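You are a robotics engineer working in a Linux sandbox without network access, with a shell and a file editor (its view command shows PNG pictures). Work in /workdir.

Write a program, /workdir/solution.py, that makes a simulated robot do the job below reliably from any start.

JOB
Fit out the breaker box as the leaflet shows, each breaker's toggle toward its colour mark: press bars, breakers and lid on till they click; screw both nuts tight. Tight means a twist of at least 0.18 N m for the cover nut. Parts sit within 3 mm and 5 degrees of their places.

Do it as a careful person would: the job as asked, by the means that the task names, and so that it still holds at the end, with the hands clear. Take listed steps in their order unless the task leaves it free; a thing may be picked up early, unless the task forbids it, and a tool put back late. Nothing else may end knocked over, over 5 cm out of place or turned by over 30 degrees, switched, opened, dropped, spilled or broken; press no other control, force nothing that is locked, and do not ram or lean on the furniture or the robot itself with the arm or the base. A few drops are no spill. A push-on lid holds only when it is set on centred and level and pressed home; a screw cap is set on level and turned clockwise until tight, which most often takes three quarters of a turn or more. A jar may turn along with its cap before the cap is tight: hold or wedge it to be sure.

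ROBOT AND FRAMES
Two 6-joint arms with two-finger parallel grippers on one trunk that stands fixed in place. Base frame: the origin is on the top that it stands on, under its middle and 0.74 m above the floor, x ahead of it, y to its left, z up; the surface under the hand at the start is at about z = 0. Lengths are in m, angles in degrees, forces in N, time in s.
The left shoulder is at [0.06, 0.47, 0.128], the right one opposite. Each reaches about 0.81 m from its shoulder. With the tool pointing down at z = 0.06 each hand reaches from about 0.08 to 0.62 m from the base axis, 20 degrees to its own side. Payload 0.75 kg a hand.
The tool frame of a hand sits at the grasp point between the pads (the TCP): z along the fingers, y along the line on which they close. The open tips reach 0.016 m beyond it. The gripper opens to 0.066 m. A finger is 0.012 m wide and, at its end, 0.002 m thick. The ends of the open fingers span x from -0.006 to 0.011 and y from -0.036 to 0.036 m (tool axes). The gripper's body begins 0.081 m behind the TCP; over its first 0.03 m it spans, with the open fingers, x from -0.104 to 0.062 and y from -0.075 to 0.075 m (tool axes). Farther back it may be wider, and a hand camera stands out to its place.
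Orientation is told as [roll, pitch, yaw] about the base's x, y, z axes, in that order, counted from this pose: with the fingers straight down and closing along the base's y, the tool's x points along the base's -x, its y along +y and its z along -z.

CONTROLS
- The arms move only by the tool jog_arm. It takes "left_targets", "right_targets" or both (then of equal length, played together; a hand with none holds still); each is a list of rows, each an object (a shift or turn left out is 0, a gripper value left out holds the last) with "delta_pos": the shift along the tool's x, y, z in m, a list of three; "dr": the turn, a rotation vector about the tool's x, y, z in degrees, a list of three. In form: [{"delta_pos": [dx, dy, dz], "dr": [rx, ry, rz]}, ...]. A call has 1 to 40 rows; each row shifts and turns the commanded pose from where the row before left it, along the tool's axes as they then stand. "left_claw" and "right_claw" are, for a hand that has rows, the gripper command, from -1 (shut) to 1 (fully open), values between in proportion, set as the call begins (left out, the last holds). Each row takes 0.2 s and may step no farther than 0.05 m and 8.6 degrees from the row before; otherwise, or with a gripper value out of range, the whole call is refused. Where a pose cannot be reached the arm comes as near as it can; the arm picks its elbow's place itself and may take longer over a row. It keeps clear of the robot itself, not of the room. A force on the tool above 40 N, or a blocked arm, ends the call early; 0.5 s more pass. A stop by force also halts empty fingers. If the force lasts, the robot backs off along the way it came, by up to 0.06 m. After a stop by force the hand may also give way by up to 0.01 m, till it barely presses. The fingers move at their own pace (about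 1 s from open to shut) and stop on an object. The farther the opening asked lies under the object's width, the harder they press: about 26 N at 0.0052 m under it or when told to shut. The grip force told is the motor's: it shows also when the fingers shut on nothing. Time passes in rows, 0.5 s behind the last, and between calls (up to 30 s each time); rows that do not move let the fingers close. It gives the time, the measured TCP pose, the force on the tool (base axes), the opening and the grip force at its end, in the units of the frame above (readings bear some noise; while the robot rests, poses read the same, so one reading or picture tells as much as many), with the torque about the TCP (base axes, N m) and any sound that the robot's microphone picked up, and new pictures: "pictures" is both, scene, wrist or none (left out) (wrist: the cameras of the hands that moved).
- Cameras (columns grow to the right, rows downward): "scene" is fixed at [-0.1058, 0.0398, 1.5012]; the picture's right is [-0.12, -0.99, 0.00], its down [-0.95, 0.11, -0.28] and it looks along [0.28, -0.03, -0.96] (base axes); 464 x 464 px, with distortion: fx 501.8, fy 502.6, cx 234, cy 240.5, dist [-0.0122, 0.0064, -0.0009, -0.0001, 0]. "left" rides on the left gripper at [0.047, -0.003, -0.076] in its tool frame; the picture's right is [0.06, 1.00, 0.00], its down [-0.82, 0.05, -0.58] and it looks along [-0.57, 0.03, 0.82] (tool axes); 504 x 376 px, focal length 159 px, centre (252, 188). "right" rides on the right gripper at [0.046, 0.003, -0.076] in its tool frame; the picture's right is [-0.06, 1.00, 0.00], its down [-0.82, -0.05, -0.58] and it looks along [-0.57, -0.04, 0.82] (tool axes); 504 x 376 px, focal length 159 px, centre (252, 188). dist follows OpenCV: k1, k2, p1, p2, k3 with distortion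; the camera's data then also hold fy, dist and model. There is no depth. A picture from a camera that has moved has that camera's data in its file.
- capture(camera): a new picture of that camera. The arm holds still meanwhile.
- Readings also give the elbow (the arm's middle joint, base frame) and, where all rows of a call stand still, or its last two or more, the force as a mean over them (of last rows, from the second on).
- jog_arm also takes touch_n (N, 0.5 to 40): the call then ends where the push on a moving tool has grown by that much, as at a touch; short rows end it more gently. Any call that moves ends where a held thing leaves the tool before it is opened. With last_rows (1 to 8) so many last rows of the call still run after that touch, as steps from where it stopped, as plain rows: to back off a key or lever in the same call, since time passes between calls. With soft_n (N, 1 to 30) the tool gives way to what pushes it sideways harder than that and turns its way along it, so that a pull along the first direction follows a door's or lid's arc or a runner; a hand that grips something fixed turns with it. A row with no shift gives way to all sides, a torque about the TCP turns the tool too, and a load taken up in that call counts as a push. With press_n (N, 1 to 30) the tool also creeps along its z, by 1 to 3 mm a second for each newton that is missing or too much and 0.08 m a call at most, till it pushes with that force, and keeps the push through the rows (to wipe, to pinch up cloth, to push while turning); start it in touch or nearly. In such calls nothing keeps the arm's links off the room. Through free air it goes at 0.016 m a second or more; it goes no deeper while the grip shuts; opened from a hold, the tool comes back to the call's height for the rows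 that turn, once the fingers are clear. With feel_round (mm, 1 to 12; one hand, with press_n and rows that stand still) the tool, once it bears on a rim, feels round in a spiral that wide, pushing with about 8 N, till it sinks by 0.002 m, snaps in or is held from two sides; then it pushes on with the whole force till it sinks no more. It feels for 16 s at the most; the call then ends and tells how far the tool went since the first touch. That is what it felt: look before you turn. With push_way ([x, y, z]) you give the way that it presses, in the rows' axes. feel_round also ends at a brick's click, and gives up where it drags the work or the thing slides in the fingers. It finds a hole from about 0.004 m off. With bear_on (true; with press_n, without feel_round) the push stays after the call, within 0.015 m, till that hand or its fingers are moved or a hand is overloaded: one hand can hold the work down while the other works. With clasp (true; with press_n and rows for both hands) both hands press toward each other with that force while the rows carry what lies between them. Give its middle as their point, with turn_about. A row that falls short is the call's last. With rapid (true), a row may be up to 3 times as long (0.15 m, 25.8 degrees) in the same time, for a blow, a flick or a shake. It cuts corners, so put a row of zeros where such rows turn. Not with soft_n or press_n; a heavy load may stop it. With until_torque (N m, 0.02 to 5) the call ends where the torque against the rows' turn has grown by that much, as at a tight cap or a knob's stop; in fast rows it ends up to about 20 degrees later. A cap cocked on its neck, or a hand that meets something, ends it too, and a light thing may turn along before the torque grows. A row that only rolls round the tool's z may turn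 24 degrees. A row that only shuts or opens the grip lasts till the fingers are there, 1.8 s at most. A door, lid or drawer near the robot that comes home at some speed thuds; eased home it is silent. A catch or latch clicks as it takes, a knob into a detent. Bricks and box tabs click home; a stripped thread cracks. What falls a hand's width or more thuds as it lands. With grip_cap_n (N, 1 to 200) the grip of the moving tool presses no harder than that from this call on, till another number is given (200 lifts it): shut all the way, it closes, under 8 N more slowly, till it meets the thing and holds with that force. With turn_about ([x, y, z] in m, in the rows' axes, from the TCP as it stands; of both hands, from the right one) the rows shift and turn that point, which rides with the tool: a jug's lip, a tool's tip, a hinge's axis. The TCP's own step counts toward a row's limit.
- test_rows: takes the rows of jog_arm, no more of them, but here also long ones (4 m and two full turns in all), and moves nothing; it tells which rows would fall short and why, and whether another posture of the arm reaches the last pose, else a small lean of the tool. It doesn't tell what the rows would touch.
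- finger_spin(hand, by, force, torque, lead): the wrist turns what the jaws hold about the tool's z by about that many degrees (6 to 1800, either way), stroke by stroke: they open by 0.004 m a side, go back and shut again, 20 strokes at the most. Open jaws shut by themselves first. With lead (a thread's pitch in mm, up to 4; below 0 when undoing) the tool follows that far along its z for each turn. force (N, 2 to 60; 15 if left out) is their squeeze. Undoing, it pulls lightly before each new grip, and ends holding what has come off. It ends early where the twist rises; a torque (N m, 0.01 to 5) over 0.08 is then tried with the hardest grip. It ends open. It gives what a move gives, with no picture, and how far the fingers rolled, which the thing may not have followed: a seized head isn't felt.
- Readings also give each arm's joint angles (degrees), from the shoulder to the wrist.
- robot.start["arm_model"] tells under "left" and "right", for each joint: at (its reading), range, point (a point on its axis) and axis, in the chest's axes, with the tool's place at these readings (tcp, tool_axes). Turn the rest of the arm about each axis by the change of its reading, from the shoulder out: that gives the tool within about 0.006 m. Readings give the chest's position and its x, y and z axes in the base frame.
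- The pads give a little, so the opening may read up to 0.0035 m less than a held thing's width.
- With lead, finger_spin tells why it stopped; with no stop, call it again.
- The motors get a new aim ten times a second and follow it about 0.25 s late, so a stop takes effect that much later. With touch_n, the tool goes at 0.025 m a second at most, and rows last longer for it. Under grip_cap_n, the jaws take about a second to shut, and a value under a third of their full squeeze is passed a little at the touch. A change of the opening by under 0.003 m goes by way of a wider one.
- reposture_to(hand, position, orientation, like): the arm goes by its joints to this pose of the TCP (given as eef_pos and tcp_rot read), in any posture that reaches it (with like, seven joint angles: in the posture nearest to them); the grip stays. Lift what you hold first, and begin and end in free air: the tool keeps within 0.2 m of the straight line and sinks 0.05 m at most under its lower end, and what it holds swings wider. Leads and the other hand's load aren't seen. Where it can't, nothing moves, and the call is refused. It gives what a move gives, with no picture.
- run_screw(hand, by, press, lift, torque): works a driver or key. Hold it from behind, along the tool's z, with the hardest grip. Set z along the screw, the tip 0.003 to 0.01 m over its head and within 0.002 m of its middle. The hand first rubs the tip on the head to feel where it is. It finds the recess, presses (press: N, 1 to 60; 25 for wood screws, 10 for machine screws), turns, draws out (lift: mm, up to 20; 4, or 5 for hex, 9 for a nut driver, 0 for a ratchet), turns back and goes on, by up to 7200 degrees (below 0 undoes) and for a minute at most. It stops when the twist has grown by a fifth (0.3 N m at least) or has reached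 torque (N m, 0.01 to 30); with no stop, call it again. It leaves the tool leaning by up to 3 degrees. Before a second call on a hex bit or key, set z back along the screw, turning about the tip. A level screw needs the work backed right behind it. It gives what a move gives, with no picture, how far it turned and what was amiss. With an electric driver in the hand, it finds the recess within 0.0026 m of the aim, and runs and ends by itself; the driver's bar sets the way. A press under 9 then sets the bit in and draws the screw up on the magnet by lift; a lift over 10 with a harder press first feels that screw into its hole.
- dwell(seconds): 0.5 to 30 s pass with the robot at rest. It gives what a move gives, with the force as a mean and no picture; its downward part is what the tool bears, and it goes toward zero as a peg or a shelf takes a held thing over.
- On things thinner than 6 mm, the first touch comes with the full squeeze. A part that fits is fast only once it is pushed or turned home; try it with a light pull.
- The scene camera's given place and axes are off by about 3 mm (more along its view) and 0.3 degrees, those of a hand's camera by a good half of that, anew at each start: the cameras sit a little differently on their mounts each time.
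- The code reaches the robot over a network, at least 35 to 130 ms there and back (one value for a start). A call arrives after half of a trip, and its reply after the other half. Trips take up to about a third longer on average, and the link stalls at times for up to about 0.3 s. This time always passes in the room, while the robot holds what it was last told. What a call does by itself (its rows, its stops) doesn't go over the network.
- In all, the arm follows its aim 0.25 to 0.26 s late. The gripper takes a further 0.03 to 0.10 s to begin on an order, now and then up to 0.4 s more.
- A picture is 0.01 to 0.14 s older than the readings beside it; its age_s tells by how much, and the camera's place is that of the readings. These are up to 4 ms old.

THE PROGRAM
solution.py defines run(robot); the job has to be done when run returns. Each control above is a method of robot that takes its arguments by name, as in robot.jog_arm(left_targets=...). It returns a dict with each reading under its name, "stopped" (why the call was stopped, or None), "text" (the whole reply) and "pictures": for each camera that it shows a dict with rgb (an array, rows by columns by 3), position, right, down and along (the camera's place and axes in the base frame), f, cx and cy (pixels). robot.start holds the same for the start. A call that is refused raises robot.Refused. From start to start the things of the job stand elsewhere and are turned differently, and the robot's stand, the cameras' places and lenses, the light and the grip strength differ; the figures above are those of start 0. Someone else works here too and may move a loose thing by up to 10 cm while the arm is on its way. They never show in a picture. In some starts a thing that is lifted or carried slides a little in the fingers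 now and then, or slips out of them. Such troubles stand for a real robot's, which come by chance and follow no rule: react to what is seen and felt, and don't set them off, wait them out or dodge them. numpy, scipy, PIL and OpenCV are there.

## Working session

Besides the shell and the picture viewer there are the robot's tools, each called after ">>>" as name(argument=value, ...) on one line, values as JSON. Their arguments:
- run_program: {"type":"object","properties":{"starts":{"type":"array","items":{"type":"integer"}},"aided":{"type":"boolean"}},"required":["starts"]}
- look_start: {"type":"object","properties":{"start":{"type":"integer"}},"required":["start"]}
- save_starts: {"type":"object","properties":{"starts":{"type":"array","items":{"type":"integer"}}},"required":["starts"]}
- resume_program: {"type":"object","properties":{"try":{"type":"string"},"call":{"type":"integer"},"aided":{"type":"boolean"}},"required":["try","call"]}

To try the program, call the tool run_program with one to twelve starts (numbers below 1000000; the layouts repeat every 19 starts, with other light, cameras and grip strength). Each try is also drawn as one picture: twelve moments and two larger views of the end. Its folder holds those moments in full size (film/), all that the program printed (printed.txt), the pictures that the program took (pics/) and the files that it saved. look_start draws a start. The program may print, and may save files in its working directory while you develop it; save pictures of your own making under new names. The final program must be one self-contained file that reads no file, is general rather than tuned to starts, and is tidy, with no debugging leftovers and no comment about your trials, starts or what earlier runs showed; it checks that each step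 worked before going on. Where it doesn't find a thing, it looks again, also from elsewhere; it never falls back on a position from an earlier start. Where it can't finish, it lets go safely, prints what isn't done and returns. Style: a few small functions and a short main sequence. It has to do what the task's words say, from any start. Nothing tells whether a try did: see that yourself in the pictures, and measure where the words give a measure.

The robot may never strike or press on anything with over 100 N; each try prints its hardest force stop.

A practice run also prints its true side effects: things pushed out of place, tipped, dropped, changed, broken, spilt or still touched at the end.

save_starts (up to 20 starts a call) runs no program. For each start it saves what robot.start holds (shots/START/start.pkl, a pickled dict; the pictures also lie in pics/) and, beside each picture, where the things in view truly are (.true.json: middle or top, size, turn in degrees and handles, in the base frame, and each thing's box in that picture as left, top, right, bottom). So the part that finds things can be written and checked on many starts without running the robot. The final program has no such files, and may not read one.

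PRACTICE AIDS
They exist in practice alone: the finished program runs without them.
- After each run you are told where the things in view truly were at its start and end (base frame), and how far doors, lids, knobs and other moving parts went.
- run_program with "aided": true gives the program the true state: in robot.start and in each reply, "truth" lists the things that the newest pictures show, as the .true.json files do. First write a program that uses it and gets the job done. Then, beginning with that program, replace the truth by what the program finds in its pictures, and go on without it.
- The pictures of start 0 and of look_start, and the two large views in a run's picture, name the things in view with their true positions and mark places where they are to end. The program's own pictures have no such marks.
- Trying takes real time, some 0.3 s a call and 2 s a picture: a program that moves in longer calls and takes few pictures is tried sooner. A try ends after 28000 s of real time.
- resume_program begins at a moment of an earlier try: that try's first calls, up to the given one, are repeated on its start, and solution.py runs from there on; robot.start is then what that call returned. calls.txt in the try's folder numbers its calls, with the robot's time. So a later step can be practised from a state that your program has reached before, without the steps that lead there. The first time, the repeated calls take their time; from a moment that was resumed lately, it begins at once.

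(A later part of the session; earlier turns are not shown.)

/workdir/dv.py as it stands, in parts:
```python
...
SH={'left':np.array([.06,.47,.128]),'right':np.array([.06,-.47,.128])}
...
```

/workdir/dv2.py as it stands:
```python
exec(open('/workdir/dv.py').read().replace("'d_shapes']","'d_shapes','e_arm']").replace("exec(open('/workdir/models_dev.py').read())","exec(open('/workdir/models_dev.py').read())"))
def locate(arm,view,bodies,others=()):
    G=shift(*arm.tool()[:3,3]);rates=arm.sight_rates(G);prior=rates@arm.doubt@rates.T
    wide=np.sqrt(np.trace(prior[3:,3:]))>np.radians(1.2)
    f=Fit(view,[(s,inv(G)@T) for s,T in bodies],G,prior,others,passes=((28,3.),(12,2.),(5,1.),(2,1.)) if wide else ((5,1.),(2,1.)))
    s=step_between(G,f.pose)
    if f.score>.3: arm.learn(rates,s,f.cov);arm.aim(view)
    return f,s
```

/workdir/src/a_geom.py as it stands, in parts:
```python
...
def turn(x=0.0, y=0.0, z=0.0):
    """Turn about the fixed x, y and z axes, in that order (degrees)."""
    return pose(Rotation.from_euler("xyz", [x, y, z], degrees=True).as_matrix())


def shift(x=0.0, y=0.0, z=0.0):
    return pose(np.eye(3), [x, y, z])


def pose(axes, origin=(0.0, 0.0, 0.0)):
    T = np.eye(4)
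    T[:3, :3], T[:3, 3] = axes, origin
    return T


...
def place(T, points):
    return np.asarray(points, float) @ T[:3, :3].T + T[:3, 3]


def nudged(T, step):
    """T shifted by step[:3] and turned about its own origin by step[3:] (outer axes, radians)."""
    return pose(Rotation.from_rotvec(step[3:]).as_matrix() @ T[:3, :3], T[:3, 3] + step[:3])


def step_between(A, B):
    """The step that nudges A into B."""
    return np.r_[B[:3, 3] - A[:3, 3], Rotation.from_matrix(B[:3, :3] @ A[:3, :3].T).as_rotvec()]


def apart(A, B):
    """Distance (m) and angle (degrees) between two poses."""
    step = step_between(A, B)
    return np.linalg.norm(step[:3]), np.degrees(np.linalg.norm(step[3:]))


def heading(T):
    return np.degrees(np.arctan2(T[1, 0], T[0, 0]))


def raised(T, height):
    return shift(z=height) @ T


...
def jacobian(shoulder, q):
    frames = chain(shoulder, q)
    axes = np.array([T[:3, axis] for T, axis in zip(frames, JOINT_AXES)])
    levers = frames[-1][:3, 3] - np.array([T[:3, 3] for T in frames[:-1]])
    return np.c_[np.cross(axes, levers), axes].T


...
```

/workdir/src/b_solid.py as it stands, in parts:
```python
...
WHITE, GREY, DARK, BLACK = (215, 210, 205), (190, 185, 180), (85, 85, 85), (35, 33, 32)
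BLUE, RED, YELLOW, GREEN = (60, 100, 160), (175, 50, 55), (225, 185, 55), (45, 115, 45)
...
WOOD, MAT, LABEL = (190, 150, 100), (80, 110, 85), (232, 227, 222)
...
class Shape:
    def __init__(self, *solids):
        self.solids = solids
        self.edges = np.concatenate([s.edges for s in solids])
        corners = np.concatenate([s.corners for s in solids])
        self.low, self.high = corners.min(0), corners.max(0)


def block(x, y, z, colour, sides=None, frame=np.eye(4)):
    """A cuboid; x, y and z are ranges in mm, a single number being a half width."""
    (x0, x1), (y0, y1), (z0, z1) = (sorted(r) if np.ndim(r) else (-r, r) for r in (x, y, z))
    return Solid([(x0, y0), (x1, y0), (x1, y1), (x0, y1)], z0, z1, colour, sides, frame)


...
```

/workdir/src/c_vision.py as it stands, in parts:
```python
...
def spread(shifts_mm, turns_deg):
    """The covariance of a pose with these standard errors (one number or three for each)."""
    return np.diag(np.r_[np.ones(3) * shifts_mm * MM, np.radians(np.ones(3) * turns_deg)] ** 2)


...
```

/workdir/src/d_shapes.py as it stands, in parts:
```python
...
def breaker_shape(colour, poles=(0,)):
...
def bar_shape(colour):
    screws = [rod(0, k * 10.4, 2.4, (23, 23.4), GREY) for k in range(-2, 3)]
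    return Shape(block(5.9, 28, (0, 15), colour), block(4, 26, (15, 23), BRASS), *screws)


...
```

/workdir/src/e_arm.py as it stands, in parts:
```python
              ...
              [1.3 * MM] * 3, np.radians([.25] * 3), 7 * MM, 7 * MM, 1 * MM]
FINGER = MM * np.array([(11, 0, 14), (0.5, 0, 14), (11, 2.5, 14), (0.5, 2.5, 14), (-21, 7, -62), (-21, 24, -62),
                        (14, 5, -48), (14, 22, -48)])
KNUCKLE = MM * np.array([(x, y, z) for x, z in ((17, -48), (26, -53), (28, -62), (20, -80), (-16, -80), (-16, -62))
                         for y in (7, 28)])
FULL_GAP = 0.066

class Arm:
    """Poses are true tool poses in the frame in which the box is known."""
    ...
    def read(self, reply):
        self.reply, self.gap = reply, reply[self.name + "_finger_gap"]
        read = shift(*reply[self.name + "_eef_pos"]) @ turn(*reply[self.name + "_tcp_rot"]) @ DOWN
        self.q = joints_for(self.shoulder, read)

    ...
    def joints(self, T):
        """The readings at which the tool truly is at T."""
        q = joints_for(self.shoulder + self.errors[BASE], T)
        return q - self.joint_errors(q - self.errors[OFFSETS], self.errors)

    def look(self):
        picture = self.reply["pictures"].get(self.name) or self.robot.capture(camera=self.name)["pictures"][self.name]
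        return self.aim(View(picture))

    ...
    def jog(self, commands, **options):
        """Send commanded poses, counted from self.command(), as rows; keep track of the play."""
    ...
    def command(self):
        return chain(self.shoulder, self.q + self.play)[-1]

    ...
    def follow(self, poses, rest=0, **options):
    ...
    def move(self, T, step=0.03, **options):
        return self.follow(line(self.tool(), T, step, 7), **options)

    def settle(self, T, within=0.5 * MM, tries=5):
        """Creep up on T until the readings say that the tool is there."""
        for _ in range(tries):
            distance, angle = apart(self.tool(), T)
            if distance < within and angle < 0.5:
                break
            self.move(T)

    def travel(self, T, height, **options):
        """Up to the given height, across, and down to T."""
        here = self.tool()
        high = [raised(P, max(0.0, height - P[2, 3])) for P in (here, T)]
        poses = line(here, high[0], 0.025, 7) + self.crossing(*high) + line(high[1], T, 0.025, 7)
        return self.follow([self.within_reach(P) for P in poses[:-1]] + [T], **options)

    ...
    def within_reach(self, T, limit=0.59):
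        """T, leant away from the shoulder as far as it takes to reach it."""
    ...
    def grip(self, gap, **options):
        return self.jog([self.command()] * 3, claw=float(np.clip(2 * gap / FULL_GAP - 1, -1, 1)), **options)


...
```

```bash
cd /workdir && cat runs/009_start2/printed.txt
```

```text
zero 4.5 [ 0.3  0.2 -1.4] [-0.   0.   0.1] [ 53.2   8.   92.4  -0.2  79.1 -37.1]
zero 5.2 [ 0.2  0.2 -1.7] [-0.   0.   0.1] [ 53.2   8.   92.5  -0.2  79.1 -37.1]
zero 6.0 [ 0.1  0.1 -1.9] [-0.   0.1  0.1] [ 53.2   8.   92.5  -0.2  79.1 -37.1]
zero 6.8 [ 0.   0.3 -1.9] [-0.1  0.1  0.1] [ 53.2   8.   92.5  -0.2  79.  -37.1]
zero 7.5 [ 0.   0.3 -2.1] [-0.1  0.1  0.1] [ 53.2   8.1  92.5  -0.2  79.  -37.1]
dwell [-0.1  0.2 -2.4]
dwell [-0.2  0.  -2.9]
dwell [-0.2  0.  -3.2]
zero5 13.7 [-0.2  0.1 -3.6] [-0.2  0.2  0.1] [ 53.2   8.1  92.6  -0.3  79.  -37.1]
zero5 15.2 [-0.2  0.1 -3.8] [-0.2  0.2  0.1] [ 53.2   8.2  92.7  -0.3  79.  -37.1]
zero5 16.8 [-0.2  0.1 -4. ] [-0.2  0.2  0.1] [ 53.2   8.2  92.7  -0.3  78.9 -37.1]
y+.3 17.5 [-0.3  0.2 -4.1] [-0.3  0.2  0.1] [ 53.2   8.2  92.7  -0.3  78.9 -37.1]
y+.3 18.2 [-0.4  0.2 -4.1] [-0.3  0.2  0.2] [ 53.2   8.2  92.7  -0.3  78.9 -37.1]
y+.3 19.0 [-0.9  0.4 -4. ] [-0.3  0.2  0.2] [ 53.3   8.2  92.7  -0.3  78.9 -37.1]
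y+.3 19.8 [-0.9  0.4 -4. ] [-0.3  0.2  0.2] [ 53.3   8.2  92.6  -0.3  78.9 -37.1]
y+.3 20.5 [-1.   0.5 -4. ] [-0.3  0.2  0.2] [ 53.3   8.2  92.6  -0.3  78.9 -37.1]
y+.3 21.2 [-1.3  1.  -4.1] [-0.3  0.2  0.4] [ 53.4   8.2  92.6  -0.3  78.9 -37.1]
y+.3 22.0 [-1.3  1.  -4.2] [-0.3  0.2  0.4] [ 53.4   8.3  92.6  -0.3  78.9 -37.1]
y+.3 22.8 [-1.4  1.  -4.3] [-0.3  0.2  0.4] [ 53.5   8.3  92.7  -0.3  78.9 -37.1]
y+.3 23.5 [-1.4  1.1 -4.4] [-0.3  0.2  0.4] [ 53.5   8.3  92.7  -0.3  78.9 -37.1]
y+.3 24.2 [-1.4  1.1 -4.4] [-0.3  0.2  0.4] [ 53.5   8.3  92.7  -0.3  78.9 -37.1]
y+.3 25.0 [-1.8  1.3 -4.6] [-0.3  0.2  0.4] [ 53.5   8.3  92.7  -0.3  78.9 -37.1]
y+.3 25.7 [-2.   1.2 -4.6] [-0.4  0.2  0.4] [ 53.5   8.3  92.7  -0.3  78.9 -37.1]
y+.3 26.5 [-2.1  1.2 -4.8] [-0.4  0.2  0.4] [ 53.5   8.3  92.7  -0.3  78.9 -37.1]
y+.3 27.2 [-2.5  1.3 -5.1] [-0.4  0.3  0.4] [ 53.6   8.3  92.8  -0.3  78.9 -37. ]
y-.3 28.0 [-2.7  1.1 -5.6] [-0.4  0.3  0.4] [ 53.6   8.3  92.8  -0.3  78.9 -37. ]
y-.3 28.7 [-2.8  1.1 -5.8] [-0.4  0.3  0.4] [ 53.6   8.3  92.8  -0.3  78.9 -37. ]
y-.3 29.5 [-2.9  1.1 -5.9] [-0.5  0.3  0.4] [ 53.6   8.3  92.9  -0.3  78.9 -37. ]
y-.3 30.2 [-2.9  1.  -6. ] [-0.5  0.3  0.4] [ 53.6   8.3  92.9  -0.3  78.9 -37. ]
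y-.3 31.0 [-2.9  1.  -6.1] [-0.5  0.3  0.4] [ 53.6   8.3  92.9  -0.3  78.9 -37. ]
y-.3 31.7 [-2.9  1.  -6.1] [-0.5  0.3  0.4] [ 53.6   8.3  92.9  -0.3  78.8 -37. ]
y-.3 32.5 [-2.9  1.1 -6.1] [-0.5  0.3  0.4] [ 53.6   8.3  92.9  -0.3  78.8 -37. ]
y-.3 33.2 [-2.8  1.2 -6. ] [-0.5  0.3  0.4] [ 53.6   8.3  92.9  -0.3  78.8 -37. ]
y-.3 34.0 [-2.7  1.3 -5.9] [-0.4  0.3  0.4] [ 53.6   8.3  92.8  -0.3  78.9 -37. ]
y-.3 34.7 [-2.6  1.4 -5.8] [-0.4  0.3  0.4] [ 53.6   8.4  92.8  -0.3  78.9 -37. ]
y-.3 35.5 [-1.9  1.2 -5.8] [-0.4  0.3  0.3] [ 53.5   8.4  92.8  -0.3  78.9 -37. ]
y-.3 36.2 [-1.7  1.2 -5.7] [-0.4  0.2  0.3] [ 53.5   8.4  92.7  -0.3  78.9 -37. ]
y-.3 37.0 [-1.6  1.3 -5.6] [-0.4  0.2  0.3] [ 53.5   8.4  92.7  -0.3  78.9 -37. ]
y-.3 37.7 [-1.5  1.4 -5.6] [-0.4  0.2  0.3] [ 53.5   8.4  92.7  -0.3  78.9 -37. ]
up 38.5 [-1.5  1.4  1.7] [-0.6  0.4  0.3] [ 53.4   8.4  91.3  -0.3  80.6 -37.1]
down 39.2 [-0.4  2.  -2.3] [-0.2  0.1  0.3] [ 53.4   8.4  92.   -0.3  79.3 -37.1]
zero 40.0 [-0.4  2.  -2.7] [-0.2  0.1  0.3] [ 53.4   8.4  92.1  -0.3  79.2 -37.1]
up 40.7 [-1.2  0.  -0.4] [-0.8  0.6  0.3] [ 53.3   8.4  91.7  -0.3  80.4 -37.2]
down 41.5 [ 0.   1.3 -2.9] [-0.3  0.2  0.3] [ 53.3   8.4  92.1  -0.3  79.3 -37.2]
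zero 42.2 [-0.2  1.3 -3.8] [-0.3  0.2  0.3] [ 53.3   8.4  92.3  -0.3  79.1 -37.2]
up 43.0 [-0.7  0.7  1.4] [-0.7  0.5  0.3] [ 53.3   8.4  91.3  -0.3  80.6 -37.2]
down 43.7 [ 0.2  1.6 -1.7] [-0.3  0.1  0.3] [ 53.3   8.4  91.9  -0.3  79.4 -37.2]
zero 44.5 [ 0.4  1.7 -2.6] [-0.3  0.1  0.3] [ 53.3   8.4  92.1  -0.3  79.3 -37.2]
up 45.2 [-0.4  1.1  1.8] [-0.7  0.4  0.3] [ 53.3   8.4  91.2  -0.3  80.6 -37.2]
down 46.0 [ 0.3  2.1 -1.7] [-0.3  0.1  0.3] [ 53.3   8.5  91.9  -0.3  79.5 -37.2]
zero 46.7 [ 0.1  1.7 -2.4] [-0.3  0.1  0.3] [ 53.3   8.5  92.   -0.3  79.3 -37.2]
up 47.5 [-0.3  1.2  1.4] [-0.6  0.4  0.3] [ 53.3   8.5  91.2  -0.3  80.5 -37.2]
slowdown 49.6 [ 0.5  2.1 -2.9] [-0.2  0.1  0.3] [ 53.3   8.5  92.   -0.3  79.2 -37.2]
up 50.3 [-0.3  1.5  1.3] [-0.6  0.4  0.3] [ 53.3   8.5  91.2  -0.3  80.4 -37.2]
slowdown 52.5 [ 0.1  1.9 -3.3] [-0.3  0.2  0.3] [ 53.3   8.5  92.1  -0.3  79.3 -37.2]
up 53.3 [-0.5  0.8  0.7] [-0.7  0.5  0.3] [ 53.3   8.5  91.3  -0.3  80.5 -37.2]
slowdown 55.5 [ 0.8  2.6 -1.3] [-0.1 -0.   0.3] [ 53.3   8.5  91.7  -0.3  79.4 -37.2]
up 56.2 [0.2 1.7 2.7] [-0.6  0.4  0.3] [ 53.3   8.5  90.9  -0.3  80.7 -37.2]
slowdown 58.3 [ 0.1  1.8 -4.2] [-0.4  0.2  0.3] [ 53.3   8.6  92.2  -0.3  79.1 -37.2]
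z+.3 59.1 [ 0.   1.8 -4.4] [-0.4  0.2  0.3] [ 53.3   8.6  92.2  -0.3  79.1 -37.2]
z+.3 59.8 [ 0.   1.7 -4.5] [-0.4  0.2  0.3] [ 53.3   8.6  92.3  -0.3  79.1 -37.2]
z+.3 60.6 [ 0.   1.6 -5.1] [-0.3  0.2  0.3] [ 53.3   8.6  92.4  -0.3  78.9 -37.2]
z+.3 61.3 [ 0.   1.8 -5.5] [-0.3  0.2  0.3] [ 53.3   8.6  92.4  -0.3  78.8 -37.2]
z+.3 62.1 [ 0.1  1.8 -5.6] [-0.3  0.2  0.3] [ 53.3   8.6  92.5  -0.3  78.8 -37.2]
z+.3 62.8 [ 0.2  1.6 -5.9] [-0.3  0.2  0.3] [ 53.3   8.6  92.5  -0.3  78.8 -37.2]
z+.3 63.6 [ 0.2  1.6 -6.1] [-0.3  0.2  0.3] [ 53.3   8.6  92.5  -0.3  78.7 -37.2]
z+.3 64.3 [ 0.2  1.6 -6.2] [-0.3  0.2  0.3] [ 53.3   8.6  92.5  -0.3  78.7 -37.2]
z+.3 65.1 [ 0.3  1.7 -6.4] [-0.3  0.2  0.3] [ 53.3   8.6  92.5  -0.3  78.7 -37.2]
z+.3 65.8 [ 0.1  1.8 -6.6] [-0.3  0.2  0.3] [ 53.3   8.6  92.6  -0.3  78.7 -37.2]
z+.3 66.6 [ 0.1  1.7 -6.8] [-0.3  0.2  0.3] [ 53.3   8.6  92.6  -0.3  78.6 -37.2]
z+.3 67.3 [ 0.1  1.7 -6.9] [-0.3  0.2  0.3] [ 53.3   8.6  92.6  -0.3  78.6 -37.2]
z+.3 68.1 [ 0.1  1.8 -7.1] [-0.3  0.2  0.3] [ 53.3   8.7  92.6  -0.3  78.5 -37.2]
z+.3 68.8 [ 0.   1.7 -7.2] [-0.3  0.2  0.3] [ 53.3   8.7  92.7  -0.3  78.5 -37.2]
```

```bash
cd /workdir
python3 - <<'EOF'
s=open('src/e_arm.py').read()
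a=s.index('FINGER = ');b=s.index('FULL_GAP')
s=s[:a]+'''FINGER = MM * np.array([(11, 0, 14), (0.5, 0, 14), (11, 2.5, 14), (0.5, 2.5, 14), (-21, 7, -62), (-21, 24, -62),
                        (20, 5, -42), (20, 22, -42)])
KNUCKLE = MM * np.array([(x, y, z) for x, z in ((21, -42), (28, -47), (29, -62), (20, -80), (-16, -80), (-16, -62))
                         for y in (7, 25)])
'''+s[b:]
s=s.replace('''    def settle(self, T, within=0.5 * MM, tries=5):
        """Creep up on T until the readings say that the tool is there."""
        for _ in range(tries):
            distance, angle = apart(self.tool(), T)
            if distance < within and angle < 0.5:
                break
            self.move(T)
''','''    def settle(self, T, within=0.5 * MM, tries=6, tilt=0.6):
        """Creep up on T until the readings say that the tool is there; its height matters least."""
        tolerance = np.r_[within, within, 2 * MM, np.radians([tilt] * 3)]
        for _ in range(tries):
            error = step_between(self.tool(), T) / tolerance
            if np.abs(error).max() < 1:
                return True
            rates = jacobian(self.shoulder, self.q) / tolerance[:, None]
            steps = np.linalg.solve(rates.T @ rates + np.eye(6) / np.radians(0.3) ** 2, rates.T @ error)
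            self.follow([nudged(self.tool(), rates @ steps * tolerance)] if np.abs(error).max() < 3 else [T])
        return False
''')
open('src/e_arm.py','w').write(s)
EOF
cat > src/f_plan.py <<'EOF'


# ---------------------------------------------------------------- parts, room for the hand, grips

PAD = MM * np.array([5.5, 0.0, 7.0])  # the middle between the pads, in the tool's frame


def cloud(x, y, z, spacing):
    """Points on the faces of a cuboid given by ranges in mm."""
    axes = [np.linspace(a, b, int(np.ceil((b - a) / spacing)) + 1) for a, b in (x, y, z)]
    grid = np.stack(np.meshgrid(*axes), -1).reshape(-1, 3)
    return MM * grid[((grid == grid.min(0)) | (grid == grid.max(0))).any(1)]


FINGER_POINTS = np.concatenate([cloud((0.5 - 21 * k, 11 + 12 * k), (5 * k, 2.5 + 20 * k), (15 - 65 * k,) * 2, 6 + 10 * k)
                                for k in (0, 0.06, 0.12, 0.2, 0.3, 0.42, 0.55, 0.7, 0.85, 1, 1.2)])
HAND_POINTS = np.concatenate([cloud((-22, 26), (-75, 75), (-100, -81), 15), cloud((-104, -30), (-24, 24), (-135, -98), 15),
                              cloud((36, 62), (-12, 12), (-90, -70), 12), cloud((-25, 28), (-32, 32), (-230, -100), 25)])


def hand_points(gap):
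    finger = FINGER_POINTS + [0, gap / 2, 0]
    return np.concatenate([finger, finger * [1, -1, 1], HAND_POINTS])


def clearance(points, bodies, enough=0.02):
    """How near the points come to the table or to one of the bodies."""
    least = min(enough, points[:, 2].min())
    for shape, T in bodies:
        local = place(inv(T), points)
        local = local[np.all((local > shape.low - enough) & (local < shape.high + enough), 1)]
        if len(local):
            heights = local @ shape.normals.T - shape.offsets
            least = min(least, np.maximum.reduceat(heights, shape.firsts, 1).min())
    return least


class Grip:
    """A way to hold a part: the tool's pose in the part's frame, and the width between the pads."""

    def __init__(self, point, yaw, lean, width, spare, cost=0.0):
        self.tool = shift(*MM * np.array(point)) @ turn(z=yaw) @ turn(y=lean) @ DOWN @ shift(*-PAD)
        self.lean, self.width, self.cost = lean, width * MM, cost + (lean / 25) ** 2
        self.opening = min(FULL_GAP, (width + 2 * spare) * MM)


def grips(point, width, spare, yaws=(90, -90), most=50, cost=0.0):
    return [Grip(point, yaw, lean, width, spare, cost) for yaw in yaws for lean in range(-most, most + 1, 5)]


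class Part:
    """A loose thing; seat is its place in the box's frame, turns are the yaws that leave it looking the same."""

    def __init__(self, name, shape, seat, holds, turns=(0, 180)):
        self.name, self.shape, self.seat, self.grips, self.turns = name, shape, seat, holds, turns
        self.pose, self.fitted = None, False


def strain(arm, T):
    """How awkward the pose is for the arm: 0 for easy, infinite for out of reach."""
    q, stretch = arm.joints(T), arm.stretch(T)
    if stretch > 0.597 or (q < JOINT_RANGE[0]).any() or (q > JOINT_RANGE[1]).any() or q[4] < 0.3 or abs(q[3]) > 1.6:
        return np.inf
    return (max(0.0, stretch - 0.55) / 0.03) ** 2 + (max(0.0, abs(q[5]) - 2.4) / 0.4) ** 2


def grip_cost(arm, grip, part_pose, bodies, spare=None):
    """The cost of standing at a part with this grip, and of rising from there."""
    T = part_pose @ grip.tool
    cost = strain(arm, T) + 0.3 * strain(arm, raised(T, 0.035))
    if cost < np.inf:
        room = clearance(place(T, hand_points(grip.opening if spare is None else grip.width + 2 * spare)), bodies)
        cost += np.inf if room < 0.5 * MM else (4 * MM / room) ** 2
    return cost
EOF
python3 - <<'EOF'
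s=open('/workdir/src/b_solid.py').read()
s=s.replace('''        self.low, self.high = corners.min(0), corners.max(0)
''','''        self.low, self.high = corners.min(0), corners.max(0)
        bulky = [s for s in solids if np.ptp(s.corners, axis=0).min() > MM]
        self.normals, self.offsets = (np.concatenate([getattr(s, k) for s in bulky]) for k in ("normals", "offsets"))
        self.firsts = np.cumsum([0] + [len(s.offsets) for s in bulky[:-1]])
''')
open('/workdir/src/b_solid.py','w').write(s)
s=open('/workdir/dv2.py').read().replace("'d_shapes','e_arm']","'d_shapes','e_arm','f_plan']")
open('/workdir/dv2.py','w').write(s)
EOF
cat > exp.py <<'EOF'
exec(open('/workdir/dv2.py').read())
I4=np.eye(4)
def make_parts():
    bar=grips((0,0,15),12,6)+grips((0,0,15),56,5,(0,180),cost=1.5)
    P=[Part('earth terminal bar',bar_shape(GREEN),shift(-.068,.05,.004),bar),Part('neutral terminal bar',bar_shape(BLUE),shift(-.068,-.05,.004),bar)]
    nose=grips((0,0,55),45,8)
    P.append(Part('main breaker block',breaker_shape(WHITE,(-9.1,9.1)),shift(0,3.5*PITCH*MM,RAIL_SEAT*MM),nose,(0,)))
    for k,c in enumerate(MARKS): P.append(Part({BLUE:'twenty',RED:'ten',YELLOW:'sixteen'}[c]+' amp breaker',breaker_shape(c),shift(0,(2-k)*PITCH*MM,RAIL_SEAT*MM),nose,(0,)))
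    P.append(Part('busbar comb',COMB,shift(.04,0,(RAIL_SEAT+43.7-10.1)*MM),grips((0,0,21),6,4)))
    P.append(Part('breaker box cover',COVER,shift(0,0,COVER_SEAT*MM),grips((0,0,68),52.4,7)))
    for s in(1,-1): P.append(Part('cover nut',NUT,shift(0,s*STUD_Y*MM,.0706),grips((0,0,11),25,8,range(0,360,30)),(0,)))
    P.append(Part('window lid',LID,shift(0,0,(COVER_SEAT+72.6-7.2)*MM),grips((0,0,18),12,6)))
    return P
def tpose(t,shape):
    return shift(*t['centre'])@turn(z=t['yaw']+90)@shift(z=-t['size'][2]/2)
class W: pass
def fmt(s): return '%s %s'%((s[:3]*1e3).round(1),np.degrees(s[3:]).round(1))
def setup(robot):
    w=W();w.robot=robot;w.arms={h:Arm(robot,h) for h in SH};w.parts=make_parts()
    w.arms['left'].travel(shift(.25,.45,.2)@DOWN,.2);r=w.arms['right'].travel(shift(.25,-.45,.2)@DOWN,.2,pictures='scene')
    tr=list(r['truth']);c=[t for t in tr if t['name']=='busbar comb'][0]['centre'];w.box=shift(c[0]-.195,c[1],.009)
    for p in w.parts:
        t=[t for t in tr if t['name']==p.name][0];tr.remove(t);p.pose=tpose(t,p.shape)
    w.fixed=[(BOX,w.box),(BOARD,w.box),(HOLDER,w.box@shift(.195,0,.002)),(Shape(block((0,300),260,(-60,0),LABEL,frame=shift(.263,0,-.009)@turn(y=-60))),w.box)]
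    return w
def bodies(w,skip=None): return w.fixed+[(p.shape,p.pose) for p in w.parts if p is not skip]
def see_box(w,a,v,held=None):
    grp=[(BOX,w.box)]+[(p.shape,p.pose) for p in w.parts if p.fitted and 0]
    oth=[b for b in bodies(w,held) if b[0] is not BOX]+([(held.shape,held.pose)] if held else [])
    f,s=locate(a,v,grp,oth[:2]+oth[3:]);print('   box %.2f n%d'%(f.score,f.count),fmt(s));return f
def calibrate(w,h):
    a=w.arms[h];s=-a.side
    for az,tilt,side in [(0,0,10),(90,20,0),(-80,-25,0),(0,25,20)]:
        T=w.box@shift(z=.01)@turn(z=az*s)@turn(x=side*s)@turn(y=-tilt)@DOWN@shift(-.025,0,-.11)
        a.travel(a.within_reach(T),.16);see_box(w,a,a.look())
def park(w,h): a=w.arms[h];a.travel(shift(.25,.45*a.side,.2)@DOWN,.2)
def plan(w,p,hands=('left','right'),only=None):
    best=[];B=bodies(w,p)
    for h in hands:
        a=w.arms[h]
        for g in p.grips:
            if only and not only(g): continue
            c=grip_cost(a,g,p.pose,B)
            if c<np.inf:
                for t in p.turns:
                    goal=w.box@p.seat@turn(z=t);best.append((c+g.cost+grip_cost(a,g,goal,B,2*MM),h,g,goal))
    best.sort(key=lambda b:b[0]);c,h,g,goal=best[0];print(p.name,'plan',h,'cost %.1f'%c,'lean',g.lean,'width',g.width,'yaw %.0f'%heading(goal@g.tool@inv(DOWN)));return w.arms[h],g,goal
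def say(a,tag):
    r=a.reply;extra={k:v for k,v in r.items() if not k.startswith(('left','right','chest','text','pictures','truth','clock')) and v}
    print('  ',tag,'t%.1f'%r['clock'],'F',r[a.name+'_ft_force'],'gap',a.gap,r[a.name+'_gripper_force'],extra)
def look_part(w,a,p,prior,held=False):
    v=a.look();f=Fit(v,[(p.shape,I4)],p.pose,prior,[b for b in bodies(w,p)]);print('   fit %.2f n%d'%(f.score,f.count),fmt(step_between(p.pose,f.pose)));p.pose=f.pose;return v,f
def pick(w,a,p,g):
    a.travel(raised(p.pose@g.tool,.05),.17,claw=1.);look_part(w,a,p,spread(3,(3,3,4)))
    T=p.pose@g.tool;a.move(raised(T,.022),claw=float(2*g.opening/FULL_GAP-1));a.settle(raised(T,.022),.001)
    a.move(T,.008);a.settle(T,.001,2);print('   at',fmt(step_between(T,a.tool())))
    a.grip(0);say(a,'shut');a.hold=inv(a.tool())@p.pose
    a.move(raised(a.tool(),.04),.01);say(a,'lifted');p.pose=a.tool()@a.hold;in_hand(w,a,p)
def in_hand(w,a,p,box=False):
    p.pose=a.tool()@a.hold;v=a.look()
    if box: see_box(w,a,v,p);p.pose=a.tool()@a.hold
    f=Fit(v,[(p.shape,I4)],p.pose,spread(1.5,2),bodies(w,p));print('   held %.2f n%d'%(f.score,f.count),fmt(step_between(p.pose,f.pose)));p.pose=f.pose;a.hold=inv(a.tool())@p.pose
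def where(a,goal): return fmt(step_between(goal,a.tool()@a.hold))
def press(a,n,rows=5,**k):
    way=(a.tool()[:3,:3].T@-UP).tolist();return a.jog([a.command()]*rows,press_n=n,push_way=way,**k)
def dump(w,name):
    pickle.dump(dict(arms={h:{k:v for k,v in a.__dict__.items() if k not in('robot','reply')} for h,a in w.arms.items()},parts=[(p.pose,p.fitted) for p in w.parts],box=w.box),open(name+'.pkl','wb'));print('== dump',name,'clock',max(a.reply['clock'] for a in w.arms.values()))
def load(robot,f):
    d=pickle.load(open('/workdir/runs/'+f,'rb'));w=W();w.robot=robot;w.arms={};w.parts=make_parts();w.box=d['box']
    for h in SH: a=w.arms[h]=Arm.__new__(Arm);a.__dict__.update(d['arms'][h]);a.robot=robot;a.read(robot.start)
    for p,(T,f) in zip(w.parts,d['parts']): p.pose,p.fitted=T,f
    w.fixed=[(BOX,w.box),(BOARD,w.box),(HOLDER,w.box@shift(.195,0,.002)),(Shape(block((0,300),260,(-60,0),LABEL,frame=shift(.263,0,-.009)@turn(y=-60))),w.box)]
    return w
def fit_in(w,p,lift,side=(0,0),force=15,look=.03,hands=('left','right'),only=None):
    a,g,goal=plan(w,p,hands,only)
    if getattr(w,'active',a) is not a: park(w,w.active.name)
    w.active=a;pick(w,a,p,g)
    tool=lambda h,s=(0,0):shift(s[0],s[1],h)@goal@inv(a.hold)
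    a.travel(tool(look,side),.19);in_hand(w,a,p,True)
    a.move(tool(lift,side),.008);n=a.reply['clock'];ok=a.settle(tool(lift),.4*MM,8);print('   settled',ok,'%.1f'%(a.reply['clock']-n),where(a,goal))
    a.move(tool(-.002),.002,touch_n=5);say(a,'down');print('   ',where(a,goal))
    press(a,force,10);say(a,'press');print('   ',where(a,goal))
    if 'click' not in a.reply['text']:
        press(a,force+5,5,feel_round=3);say(a,'feel');print('   ',where(a,goal),a.reply['text'][-300:])
    a.grip(g.width+.005);a.move(raised(a.tool(),.035),.01);a.grip(.066);p.pose=goal;p.fitted=True
    v=a.look();see_box(w,a,v);f=Fit(v,[(p.shape,I4)],goal,spread(2,2),bodies(w,p));print('   seated %.2f'%f.score,fmt(step_between(goal,f.pose)));p.pose=f.pose
    tr=[t for t in a.reply.get('truth',[]) if t['name']==p.name]
    if tr: print('   truth',min(tr,key=lambda t:np.linalg.norm(t['centre']-goal[:3,3])))
EOF
cat > solution.py <<'EOF'
exec(open('/workdir/exp.py').read())
def run(robot):
    w=setup(robot);calibrate(w,'left');park(w,'left');calibrate(w,'right');w.active=w.arms['right'];dump(w,'cal')
    fit_in(w,w.parts[0],.009);dump(w,'p0')
    fit_in(w,w.parts[1],.009);dump(w,'p1')
    fit_in(w,w.parts[2],.009,(0,-.003),look=.035);dump(w,'p2')
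    fit_in(w,w.parts[3],.009,(0,-.004),look=.035);dump(w,'p3')
EOF
cat > t14.py <<'EOF'
exec(open('exp.py').read())
for i in range(19):
    seen={}
    for c in ['scene','left','right']:
        for t in json.load(open(f'shots/{i}/pics/000_{c}.true.json'))['things']: seen[(t['name'],tuple(t['centre']))]=t
    tr=list(seen.values());s=pickle.load(open(f'shots/{i}/start.pkl','rb'))
    class R:
        start=s
    w=W();w.arms={h:Arm(R,h) for h in SH};w.parts=make_parts();c=[t for t in tr if t['name']=='busbar comb'][0]['centre'];w.box=shift(c[0]-.195,c[1],.009)
    for p in w.parts:
        t=[t for t in tr if t['name']==p.name]
        if not t: p.pose=shift(9,9,0);continue
        t=t[0];tr.remove(t);p.pose=tpose(t,p.shape)
    w.fixed=[(BOX,w.box),(BOARD,w.box),(HOLDER,w.box@shift(.195,0,.002)),(Shape(block((0,300),260,(-60,0),LABEL,frame=shift(.263,0,-.009)@turn(y=-60))),w.box)]
    print('---',i);t0=time.time()
    for k,p in enumerate(w.parts):
        if k not in(4,5,6,7,8):
            try: plan(w,p)
            except IndexError: print(p.name,'NONE')
        p.pose=w.box@p.seat
    print(time.time()-t0)
EOF
python3 t14.py > v/plan.txt; head -50 v/plan.txt; grep -E "NONE|inf|---" v/plan.txt | tr '\n' ';'
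```

```text
--- 0
earth terminal bar plan right cost 4.9 lean 0 width 0.012 yaw 90
neutral terminal bar plan left cost 5.5 lean 0 width 0.012 yaw -90
main breaker block plan right cost 1.0 lean 10 width 0.045 yaw -90
twenty amp breaker plan right cost 2.3 lean 0 width 0.045 yaw 90
sixteen amp breaker plan right cost 2.2 lean 0 width 0.045 yaw 90
busbar comb plan right cost 6.2 lean 10 width 0.006 yaw -90
breaker box cover plan left cost 0.6 lean -5 width 0.0524 yaw -90
cover nut plan right cost 10.6 lean 15 width 0.025 yaw -90
cover nut plan right cost 3.6 lean 0 width 0.025 yaw 60
window lid plan left cost 0.6 lean -5 width 0.012 yaw -90
1.0228679180145264
--- 1
earth terminal bar plan right cost 4.4 lean 0 width 0.012 yaw 90
neutral terminal bar plan right cost 14.5 lean 10 width 0.056 yaw 180
main breaker block plan right cost 0.1 lean 0 width 0.045 yaw 90
twenty amp breaker plan right cost 2.2 lean 0 width 0.045 yaw 90
sixteen amp breaker plan right cost 2.2 lean 0 width 0.045 yaw 90
busbar comb plan right cost 6.3 lean 10 width 0.006 yaw -90
breaker box cover plan left cost 1.6 lean -25 width 0.0524 yaw -90
cover nut plan left cost 3.7 lean 0 width 0.025 yaw -60
cover nut plan right cost 3.6 lean 0 width 0.025 yaw 30
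window lid plan left cost 1.8 lean 25 width 0.012 yaw 90
0.9507231712341309
--- 2
earth terminal bar plan right cost 14.6 lean 10 width 0.056 yaw 180
neutral terminal bar plan left cost 5.9 lean 0 width 0.012 yaw -90
main breaker block plan right cost 1.2 lean -25 width 0.045 yaw 90
twenty amp breaker plan right cost 3.6 lean -15 width 0.045 yaw 90
sixteen amp breaker plan right cost 2.2 lean 0 width 0.045 yaw 90
busbar comb plan left cost 10.2 lean 20 width 0.006 yaw 90
breaker box cover plan left cost 0.5 lean 0 width 0.0524 yaw -90
cover nut plan left cost 3.6 lean 0 width 0.025 yaw 0
cover nut plan right cost 3.6 lean 0 width 0.025 yaw 0
window lid plan left cost 0.5 lean 0 width 0.012 yaw -90
0.8616011142730713
--- 3
earth terminal bar plan right cost 7.2 lean 0 width 0.012 yaw -90
neutral terminal bar plan left cost 4.3 lean 0 width 0.012 yaw -90
main breaker block plan right cost 1.3 lean 25 width 0.045 yaw -90
twenty amp breaker plan right cost 3.6 lean -15 width 0.045 yaw 90
sixteen amp breaker plan right cost 2.2 lean 0 width 0.045 yaw 90
busbar comb plan left cost 10.2 lean 20 width 0.006 yaw 90
breaker box cover plan left cost 0.5 lean 0 width 0.0524 yaw -90
cover nut plan left cost 3.6 lean 0 width 0.025 yaw 0
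cover nut plan right cost 3.6 lean 0 width 0.025 yaw 0
window lid plan left cost 0.5 lean 0 width 0.012 yaw -90
0.962554931640625
--- 4
earth terminal bar plan right cost 17.0 lean 10 width 0.012 yaw -90
--- 0;--- 1;--- 2;--- 3;--- 4;--- 5;--- 6;--- 7;--- 8;--- 9;--- 10;--- 11;main breaker block NONE;--- 12;--- 13;--- 14;--- 15;--- 16;--- 17;earth terminal bar NONE;--- 18;
```

```bash
cd /workdir && cat solution.py && ls runs
```

```text
exec(open('/workdir/exp.py').read())
def run(robot):
    w=setup(robot);calibrate(w,'left');park(w,'left');calibrate(w,'right');w.active=w.arms['right'];dump(w,'cal')
    fit_in(w,w.parts[0],.009);dump(w,'p0')
    fit_in(w,w.parts[1],.009);dump(w,'p1')
    fit_in(w,w.parts[2],.009,(0,-.003),look=.035);dump(w,'p2')
    fit_in(w,w.parts[3],.009,(0,-.004),look=.035);dump(w,'p3')
002_start17
003_start11
004_start0
005_start0
006_start0
007_start0
008_start2
009_start2
```

>>> run_program(starts=[0], aided=true)

```text
start 0: the program ran to its end; ended at 259 s after 119 calls; force stops 0; side effects: none; picture: runs/010_start0/film.png
truly, at the start (base frame, m): busbar comb middle [0.46, -0.025, 0.024], turned -90.0 degrees; breaker box cover middle [0.341, 0.36, 0.045], turned -10.0 degrees; earth terminal bar middle [0.416, -0.047, 0.021], turned -117.0 degrees; neutral terminal bar middle [0.405, 0.057, 0.021], turned 18.0 degrees; main breaker block middle [0.459, -0.467, 0.043], turned -11.0 degrees; twenty amp breaker middle [0.395, -0.24, 0.046], turned -90.0 degrees; ten amp breaker middle [0.25, -0.36, 0.046], turned -90.0 degrees; sixteen amp breaker middle [0.25, -0.24, 0.046], turned -90.0 degrees; sixteen amp breaker middle [0.395, -0.36, 0.046], turned -90.0 degrees; twenty amp breaker middle [0.25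, -0.42, 0.046], turned -90.0 degrees; ten amp breaker middle [0.395, -0.3, 0.046], turned -90.0 degrees; sixteen amp breaker middle [0.25, -0.3, 0.046], turned -90.0 degrees; cover nut middle [0.485, -0.225, 0.019], turned -66.0 degrees; cover nut middle [0.169, -0.26, 0.019], turned 153.0 degrees; window lid middle [0.384, 0.186, 0.021], turned -9.0 degrees; breaker box back middle [0.265, -0.025, 0.052], turned -90.0 degrees
truly, at the end (base frame, m): busbar comb middle [0.46, -0.025, 0.024], turned -90.0 degrees; breaker box cover middle [0.341, 0.36, 0.045], turned -10.0 degrees; earth terminal bar middle [0.196, 0.025, 0.025], turned -90.0 degrees; neutral terminal bar middle [0.197, -0.077, 0.028], turned 91.0 degrees; main breaker block middle [0.265, 0.04, 0.054], turned -90.0 degrees; twenty amp breaker middle [0.265, 0.012, 0.054], turned -90.0 degrees; ten amp breaker middle [0.25, -0.36, 0.046], turned -90.0 degrees; sixteen amp breaker middle [0.25, -0.24, 0.046], turned -90.0 degrees; sixteen amp breaker middle [0.395, -0.36, 0.046], turned -90.0 degrees; twenty amp breaker middle [0.25, -0.42, 0.046], turned -90.0 degrees; ten amp breaker middle [0.395, -0.3, 0.046], turned -90.0 degrees; sixteen amp breaker middle [0.25, -0.3, 0.046], turned -90.0 degrees; cover nut middle [0.485, -0.225, 0.019], turned -66.0 degrees; cover nut middle [0.169, -0.26, 0.019], turned 153.0 degrees; window lid middle [0.384, 0.186, 0.021], turned -9.0 degrees; breaker box back middle [0.265, -0.025, 0.052], turned -90.0 degrees
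 t199.9 F [-4.0, -17.3, 8.1] gap 0.0447 25.9 {'the right tool went since the first touch': [-0.0009, -0.0012, -0.0008]}
    [2.4 4.6 0.1] [ 4.1 -2.7 -1.9] 1.0, 60.9, 158.9]
right_elbow: [0.137, -0.2761, 0.351]
right joints allow a turn about the tool's z of: [10.0, -330.0]
the right tool went since the first touch: [-0.0009, -0.0012, -0.0008]
chest position: [-0.0, -0.0002, 0.1279]
chest axes: [[1.0, 0.0, 0.0001], [0.0, 1.0, 0.0], [-0.0001, 0.0, 1.0]]
   box 0.61 n1011 [-0.3  1.  -0.1] [ 0.1  0.  -0.1]
   seated 0.63 [0.3 0.4 0.1] [ 0.1 -0.3 -0.3]
   truth {'name': 'main breaker block', 'centre': [0.265, 0.039, 0.054], 'size': [0.036, 0.09, 0.074], 'yaw': -91.0, 'tilt': 0, 'foot_top_z': [0.017, 0.091]}
== dump p2 clock 204.2
twenty amp breaker plan right cost 2.4 lean 0 width 0.045 yaw 90
   fit 0.64 n280 [ 0.6 -1.  -0.3] [-0.7 -0.1 -0. ]
   at [-0.1 -0.3 -0.2] [ 0.1 -0.2 -0.1]
   shut t218.2 F [-1.5, -0.9, 4.8] gap 0.0442 25.9 {}
   lifted t219.8 F [-0.7, 0.1, -5.5] gap 0.0442 26.0 {}
   held 0.45 n287 [-0.2  0.5 -0.2] [ 0.3 -0.1 -0. ]
   box 0.62 n690 [-0.1  0.3  0.4] [ 0.1 -0.  -0.1]
   held 0.40 n272 [-0.2  0.  -0.3] [0.1 0.2 0. ]
   settled False 6.7 [ 0.3  0.7 10. ] [ 0.2 -0.   0.2]
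   down t234.3 F [-3.6, -11.2, -3.9] gap 0.0442 25.8 {'stopped': "stopped in row 3 (right hand): the force on the tool changed by as much as was asked; the commanded pose now lies on the row's line, as far along as the tool got", 'stopped in row 3 (right hand)': "the force on the tool changed by as much as was asked; the commanded pose now lies on the row's line, as far along as the tool got"}
    [-0.1 -0.6 10.4] [-0.1 -0.   0.1]
   press t237.0 F [-2.9, -5.6, 14.0] gap 0.0442 25.5 {'heard': 'snap'}
    [ 0.3  1.4 -0.5] [ 0.6 -0.1  0.1]
   feel t253.9 F [-7.6, -16.9, 11.0] gap 0.0447 26.1 {'the right tool went since the first touch': [-0.0005, -0.0007, -0.0005]}
    [ 2.4  4.3 -0.9] [ 3.9 -2.4  1.2] , 73.9, -21.4]
right_elbow: [0.1391, -0.2619, 0.3379]
right joints allow a turn about the tool's z of: [190.0, -150.0]
the right tool went since the first touch: [-0.0005, -0.0007, -0.0005]
chest position: [-0.0, -0.0002, 0.1279]
chest axes: [[1.0, 0.0, 0.0001], [0.0, 1.0, 0.0], [-0.0001, 0.0, 1.0]]
   box 0.62 n706 [ 0.4 -0.  -0.2] [-0.  -0.1  0.1]
   seated 0.49 [-0.  -0.7  0.2] [-1.3  0.1  0.3]
   truth {'name': 'twenty amp breaker', 'centre': [0.265, 0.012, 0.054], 'size': [0.018, 0.09, 0.074], 'yaw': -90.0, 'tilt': 0, 'foot_top_z': [0.017, 0.091]}
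== dump p3 clock 258.4
```

```bash
cd /workdir; sed -e 's/"stopped in row.*got"}/TOUCH}/' runs/010_start0/printed.txt | grep -vE "^(right_|left_|chest|right joints|left joints|the right|the left)" | cut -c1-220; ls runs/010_start0/pics; head -20 runs/010_start0/calls.txt | cut -c1-200
```

```text
   box 0.63 n1331 [-1.5 -1.1  0.3] [-0.5  0.5  2.3]
   box 0.67 n965 [-0.2  0.8 -0.4] [ 0.1  0.  -0. ]
   box 0.69 n1037 [ 0.8 -0.9  0.2] [-0. -0.  0.]
   box 0.70 n1265 [ 0.6  0.3 -0.1] [0. 0. 0.]
   box 0.59 n1264 [ 0.3 -0.3  1.2] [-2.4 -3.2  0.8]
   box 0.69 n962 [ 2.7 -0.1  0.2] [ 0.1 -0.3 -0.1]
   box 0.63 n1087 [-0.2 -0.6 -0.2] [-0.2  0.1 -0. ]
   box 0.71 n1186 [-1.7  0.6  0.8] [0.4 0.2 0.3]
== dump cal clock 49.0
earth terminal bar plan right cost 4.9 lean 0 width 0.012 yaw 90
   fit 0.42 n184 [0.6 0.3 0.1] [-0.3  0.4  0.1]
   at [0.5 0.5 0.2] [0.  0.1 0.3]
   shut t60.1 F [1.7, 0.5, 5.1] gap 0.0109 26.0 {}
   lifted t61.8 F [-2.4, -1.9, -4.7] gap 0.0109 26.2 {}
   held 0.21 n172 [-0.2 -0.2  0.4] [ 0.6 -0.   0.4]
   box 0.61 n720 [1.1 1.2 1.1] [0.2 0.2 0.1]
   held 0.31 n178 [-0.1 -0.6 -0.6] [-0.7 -0.2 -0.1]
   settled True 0.0 [-0.   0.1  7.4] [ 0.1 -0.3 -0.1]
   down t69.6 F [-0.7, -1.0, -3.0] gap 0.0109 26.1 {'stopped': TOUCH}
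    [-0.2 -1.   0.7] [-0.   0.  -0.1]
   press t72.2 F [-1.5, 0.6, 16.8] gap 0.0109 26.0 {}
    [-0.1  0.4  0.5] [ 0.5  0.  -0.2]
   feel t86.3 F [-1.5, -6.6, -1.1] gap 0.0109 26.2 {'stopped': 'stopped in row 5 (right hand): it sank and bears again, or is held from two sides; the commanded pose is now the measured one', 'the right tool went since t
    [0.2 0.9 0.1] [ 3.2 -0.2 -0.3]  right tool went since the first touch: [0.0, -0.0007, 0.0]
heard: pop
stopped in row 5 (right hand): it sank and bears again, or is held from two sides; the commanded pose is now the measured one
   box 0.57 n891 [ 0.6  0.6 -0.2] [ 0.1  0.  -0. ]
   seated 0.41 [-0.3 -0.3  0.1] [-0.2 -0.  -0.1]
   truth {'name': 'earth terminal bar', 'centre': [0.197, 0.026, 0.025], 'size': [0.056, 0.012, 0.024], 'yaw': -90.0, 'tilt': 0, 'foot_top_z': [0.013, 0.037]}
== dump p0 clock 91.0
neutral terminal bar plan left cost 5.5 lean 0 width 0.012 yaw -90
   fit 0.30 n193 [0.5 0.8 2.2] [ 0.9  0.6 -0.3]
   at [0.5 0.4 0.7] [0.1 0.2 0. ]
   shut t109.2 F [-0.3, 0.9, 5.1] gap 0.0109 26.2 {}
   lifted t110.8 F [-0.9, 1.0, -5.4] gap 0.0109 26.1 {}
   held 0.28 n153 [ 0.6  0.4 -0.5] [-0.2 -1.5 -0.3]
   box 0.59 n675 [ 0.4  0.9 -0.8] [0.1 0.  0. ]
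   held 0.23 n158 [-0.3 -0.2 -0.7] [-0.   0.4  0.4]
   settled True 2.5 [ 0.2 -0.3 10.1] [ 0.1 -0.2  0.2]
   down t121.4 F [-2.1, 13.6, -1.9] gap 0.0109 25.7 {'stopped': TOUCH}
    [-1.5 -0.2  9.7] [0.2 0.2 0.2]
   press t124.1 F [2.2, -7.7, 17.2] gap 0.0109 26.5 {}
    [ 0.  -5.7  4. ] [-1.3 -0.1  0.3]
   feel t140.9 F [-4.8, 17.4, 7.9] gap 0.0109 25.9 {'the left tool went since the first touch': [0.0005, 0.0016, -0.0005]}
    [ 0.3 -3.7  3.5] [-0.6  0.1  1. ] 6, -3.2, 87.4, 7.0]
   box 0.60 n846 [-0.1 -0.9  0.1] [-0.2 -0.   0. ]
   seated 0.37 [ 0.2 -2.8  3.9] [-1.3 -0.1  0.7]
   truth {'name': 'neutral terminal bar', 'centre': [0.197, -0.079, 0.028], 'size': [0.056, 0.012, 0.024], 'yaw': 91.0, 'tilt': 7, 'foot_top_z': [0.013, 0.043]}
== dump p1 clock 146.4
main breaker block plan right cost 1.2 lean 10 width 0.045 yaw -90
   fit 0.65 n333 [0.8 3.6 1.1] [ 7.5 -1.2 -0. ]
   at [ 0.4  0.5 -0.9] [ 0.1 -0.1  0.1]
   shut t164.0 F [2.5, 0.0, 5.7] gap 0.0445 25.7 {}
   lifted t165.6 F [-1.6, -0.2, -6.7] gap 0.0445 25.8 {}
   held 0.60 n318 [-0.2  0.5 -1. ] [ 0.3 -0.   0.1]
   box 0.64 n882 [ 0.1 -0.7  0.5] [-0.2 -0.1 -0.1]
   held 0.51 n325 [ 0.1  0.  -0. ] [ 0.1 -0.1  0.1]
   settled True 5.0 [-0.6 -0.5 10. ] [-0.4  0.1  0.1]
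   down t180.4 F [-2.4, -6.3, -5.4] gap 0.0447 25.7 {'stopped': TOUCH}
    [-0.2  0.   1.1] [ 0.1 -0.2 -0.2]
   press t183.1 F [-0.1, 1.9, 17.0] gap 0.0445 25.4 {}
    [0.5 2.5 0. ] [ 1.  -0.3 -0.3]
   feel t199.9 F [-4.0, -17.3, 8.1] gap 0.0447 25.9 {'the right tool went since the first touch': [-0.0009, -0.0012, -0.0008]}
    [2.4 4.6 0.1] [ 4.1 -2.7 -1.9] 1.0, 60.9, 158.9]
   box 0.61 n1011 [-0.3  1.  -0.1] [ 0.1  0.  -0.1]
   seated 0.63 [0.3 0.4 0.1] [ 0.1 -0.3 -0.3]
   truth {'name': 'main breaker block', 'centre': [0.265, 0.039, 0.054], 'size': [0.036, 0.09, 0.074], 'yaw': -91.0, 'tilt': 0, 'foot_top_z': [0.017, 0.091]}
== dump p2 clock 204.2
twenty amp breaker plan right cost 2.4 lean 0 width 0.045 yaw 90
   fit 0.64 n280 [ 0.6 -1.  -0.3] [-0.7 -0.1 -0. ]
   at [-0.1 -0.3 -0.2] [ 0.1 -0.2 -0.1]
   shut t218.2 F [-1.5, -0.9, 4.8] gap 0.0442 25.9 {}
   lifted t219.8 F [-0.7, 0.1, -5.5] gap 0.0442 26.0 {}
   held 0.45 n287 [-0.2  0.5 -0.2] [ 0.3 -0.1 -0. ]
   box 0.62 n690 [-0.1  0.3  0.4] [ 0.1 -0.  -0.1]
   held 0.40 n272 [-0.2  0.  -0.3] [0.1 0.2 0. ]
   settled False 6.7 [ 0.3  0.7 10. ] [ 0.2 -0.   0.2]
   down t234.3 F [-3.6, -11.2, -3.9] gap 0.0442 25.8 {'stopped': TOUCH}
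    [-0.1 -0.6 10.4] [-0.1 -0.   0.1]
   press t237.0 F [-2.9, -5.6, 14.0] gap 0.0442 25.5 {'heard': 'snap'}
    [ 0.3  1.4 -0.5] [ 0.6 -0.1  0.1]
   feel t253.9 F [-7.6, -16.9, 11.0] gap 0.0447 26.1 {'the right tool went since the first touch': [-0.0005, -0.0007, -0.0005]}
    [ 2.4  4.3 -0.9] [ 3.9 -2.4  1.2] , 73.9, -21.4]
   box 0.62 n706 [ 0.4 -0.  -0.2] [-0.  -0.1  0.1]
   seated 0.49 [-0.  -0.7  0.2] [-1.3  0.1  0.3]
   truth {'name': 'twenty amp breaker', 'centre': [0.265, 0.012, 0.054], 'size': [0.018, 0.09, 0.074], 'yaw': -90.0, 'tilt': 0, 'foot_top_z': [0.017, 0.091]}
== dump p3 clock 258.4
000_left.json
000_left.png
000_right.json
000_right.png
000_scene.json
000_scene.png
002_scene.json
002_scene.png
004_left.json
004_left.png
007_left.json
007_left.png
010_left.json
010_left.png
012_left.json
012_left.png
016_right.json
016_right.png
019_right.json
019_right.png
022_right.json
022_right.png
024_right.json
024_right.png
027_right.json
027_right.png
036_right.json
036_right.png
039_right.json
039_right.png
049_right.json
049_right.png
054_left.json
054_left.png
062_left.json
062_left.png
065_left.json
065_left.png
078_left.json
078_left.png
082_right.json
082_right.png
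093_right.json
093_right.png
096_right.json
096_right.png
112_right.json
112_right.png
115_right.json
115_right.png
123_right.json
123_right.png
126_right.json
126_right.png
144_right.json
144_right.png
1 2.2 s jog_arm
2 4.1 s jog_arm
3 8.5 s jog_arm
4 8.7 s capture
5 13.0 s jog_arm
6 13.1 s capture
7 19.9 s jog_arm
8 20.0 s capture
9 24.2 s jog_arm
10 24.3 s capture
11 29.1 s jog_arm
12 33.2 s jog_arm
13 33.4 s capture
14 37.8 s jog_arm
15 38.0 s capture
16 44.8 s jog_arm
17 44.9 s capture
18 49.0 s jog_arm
19 49.2 s capture
20 53.6 s jog_arm
```

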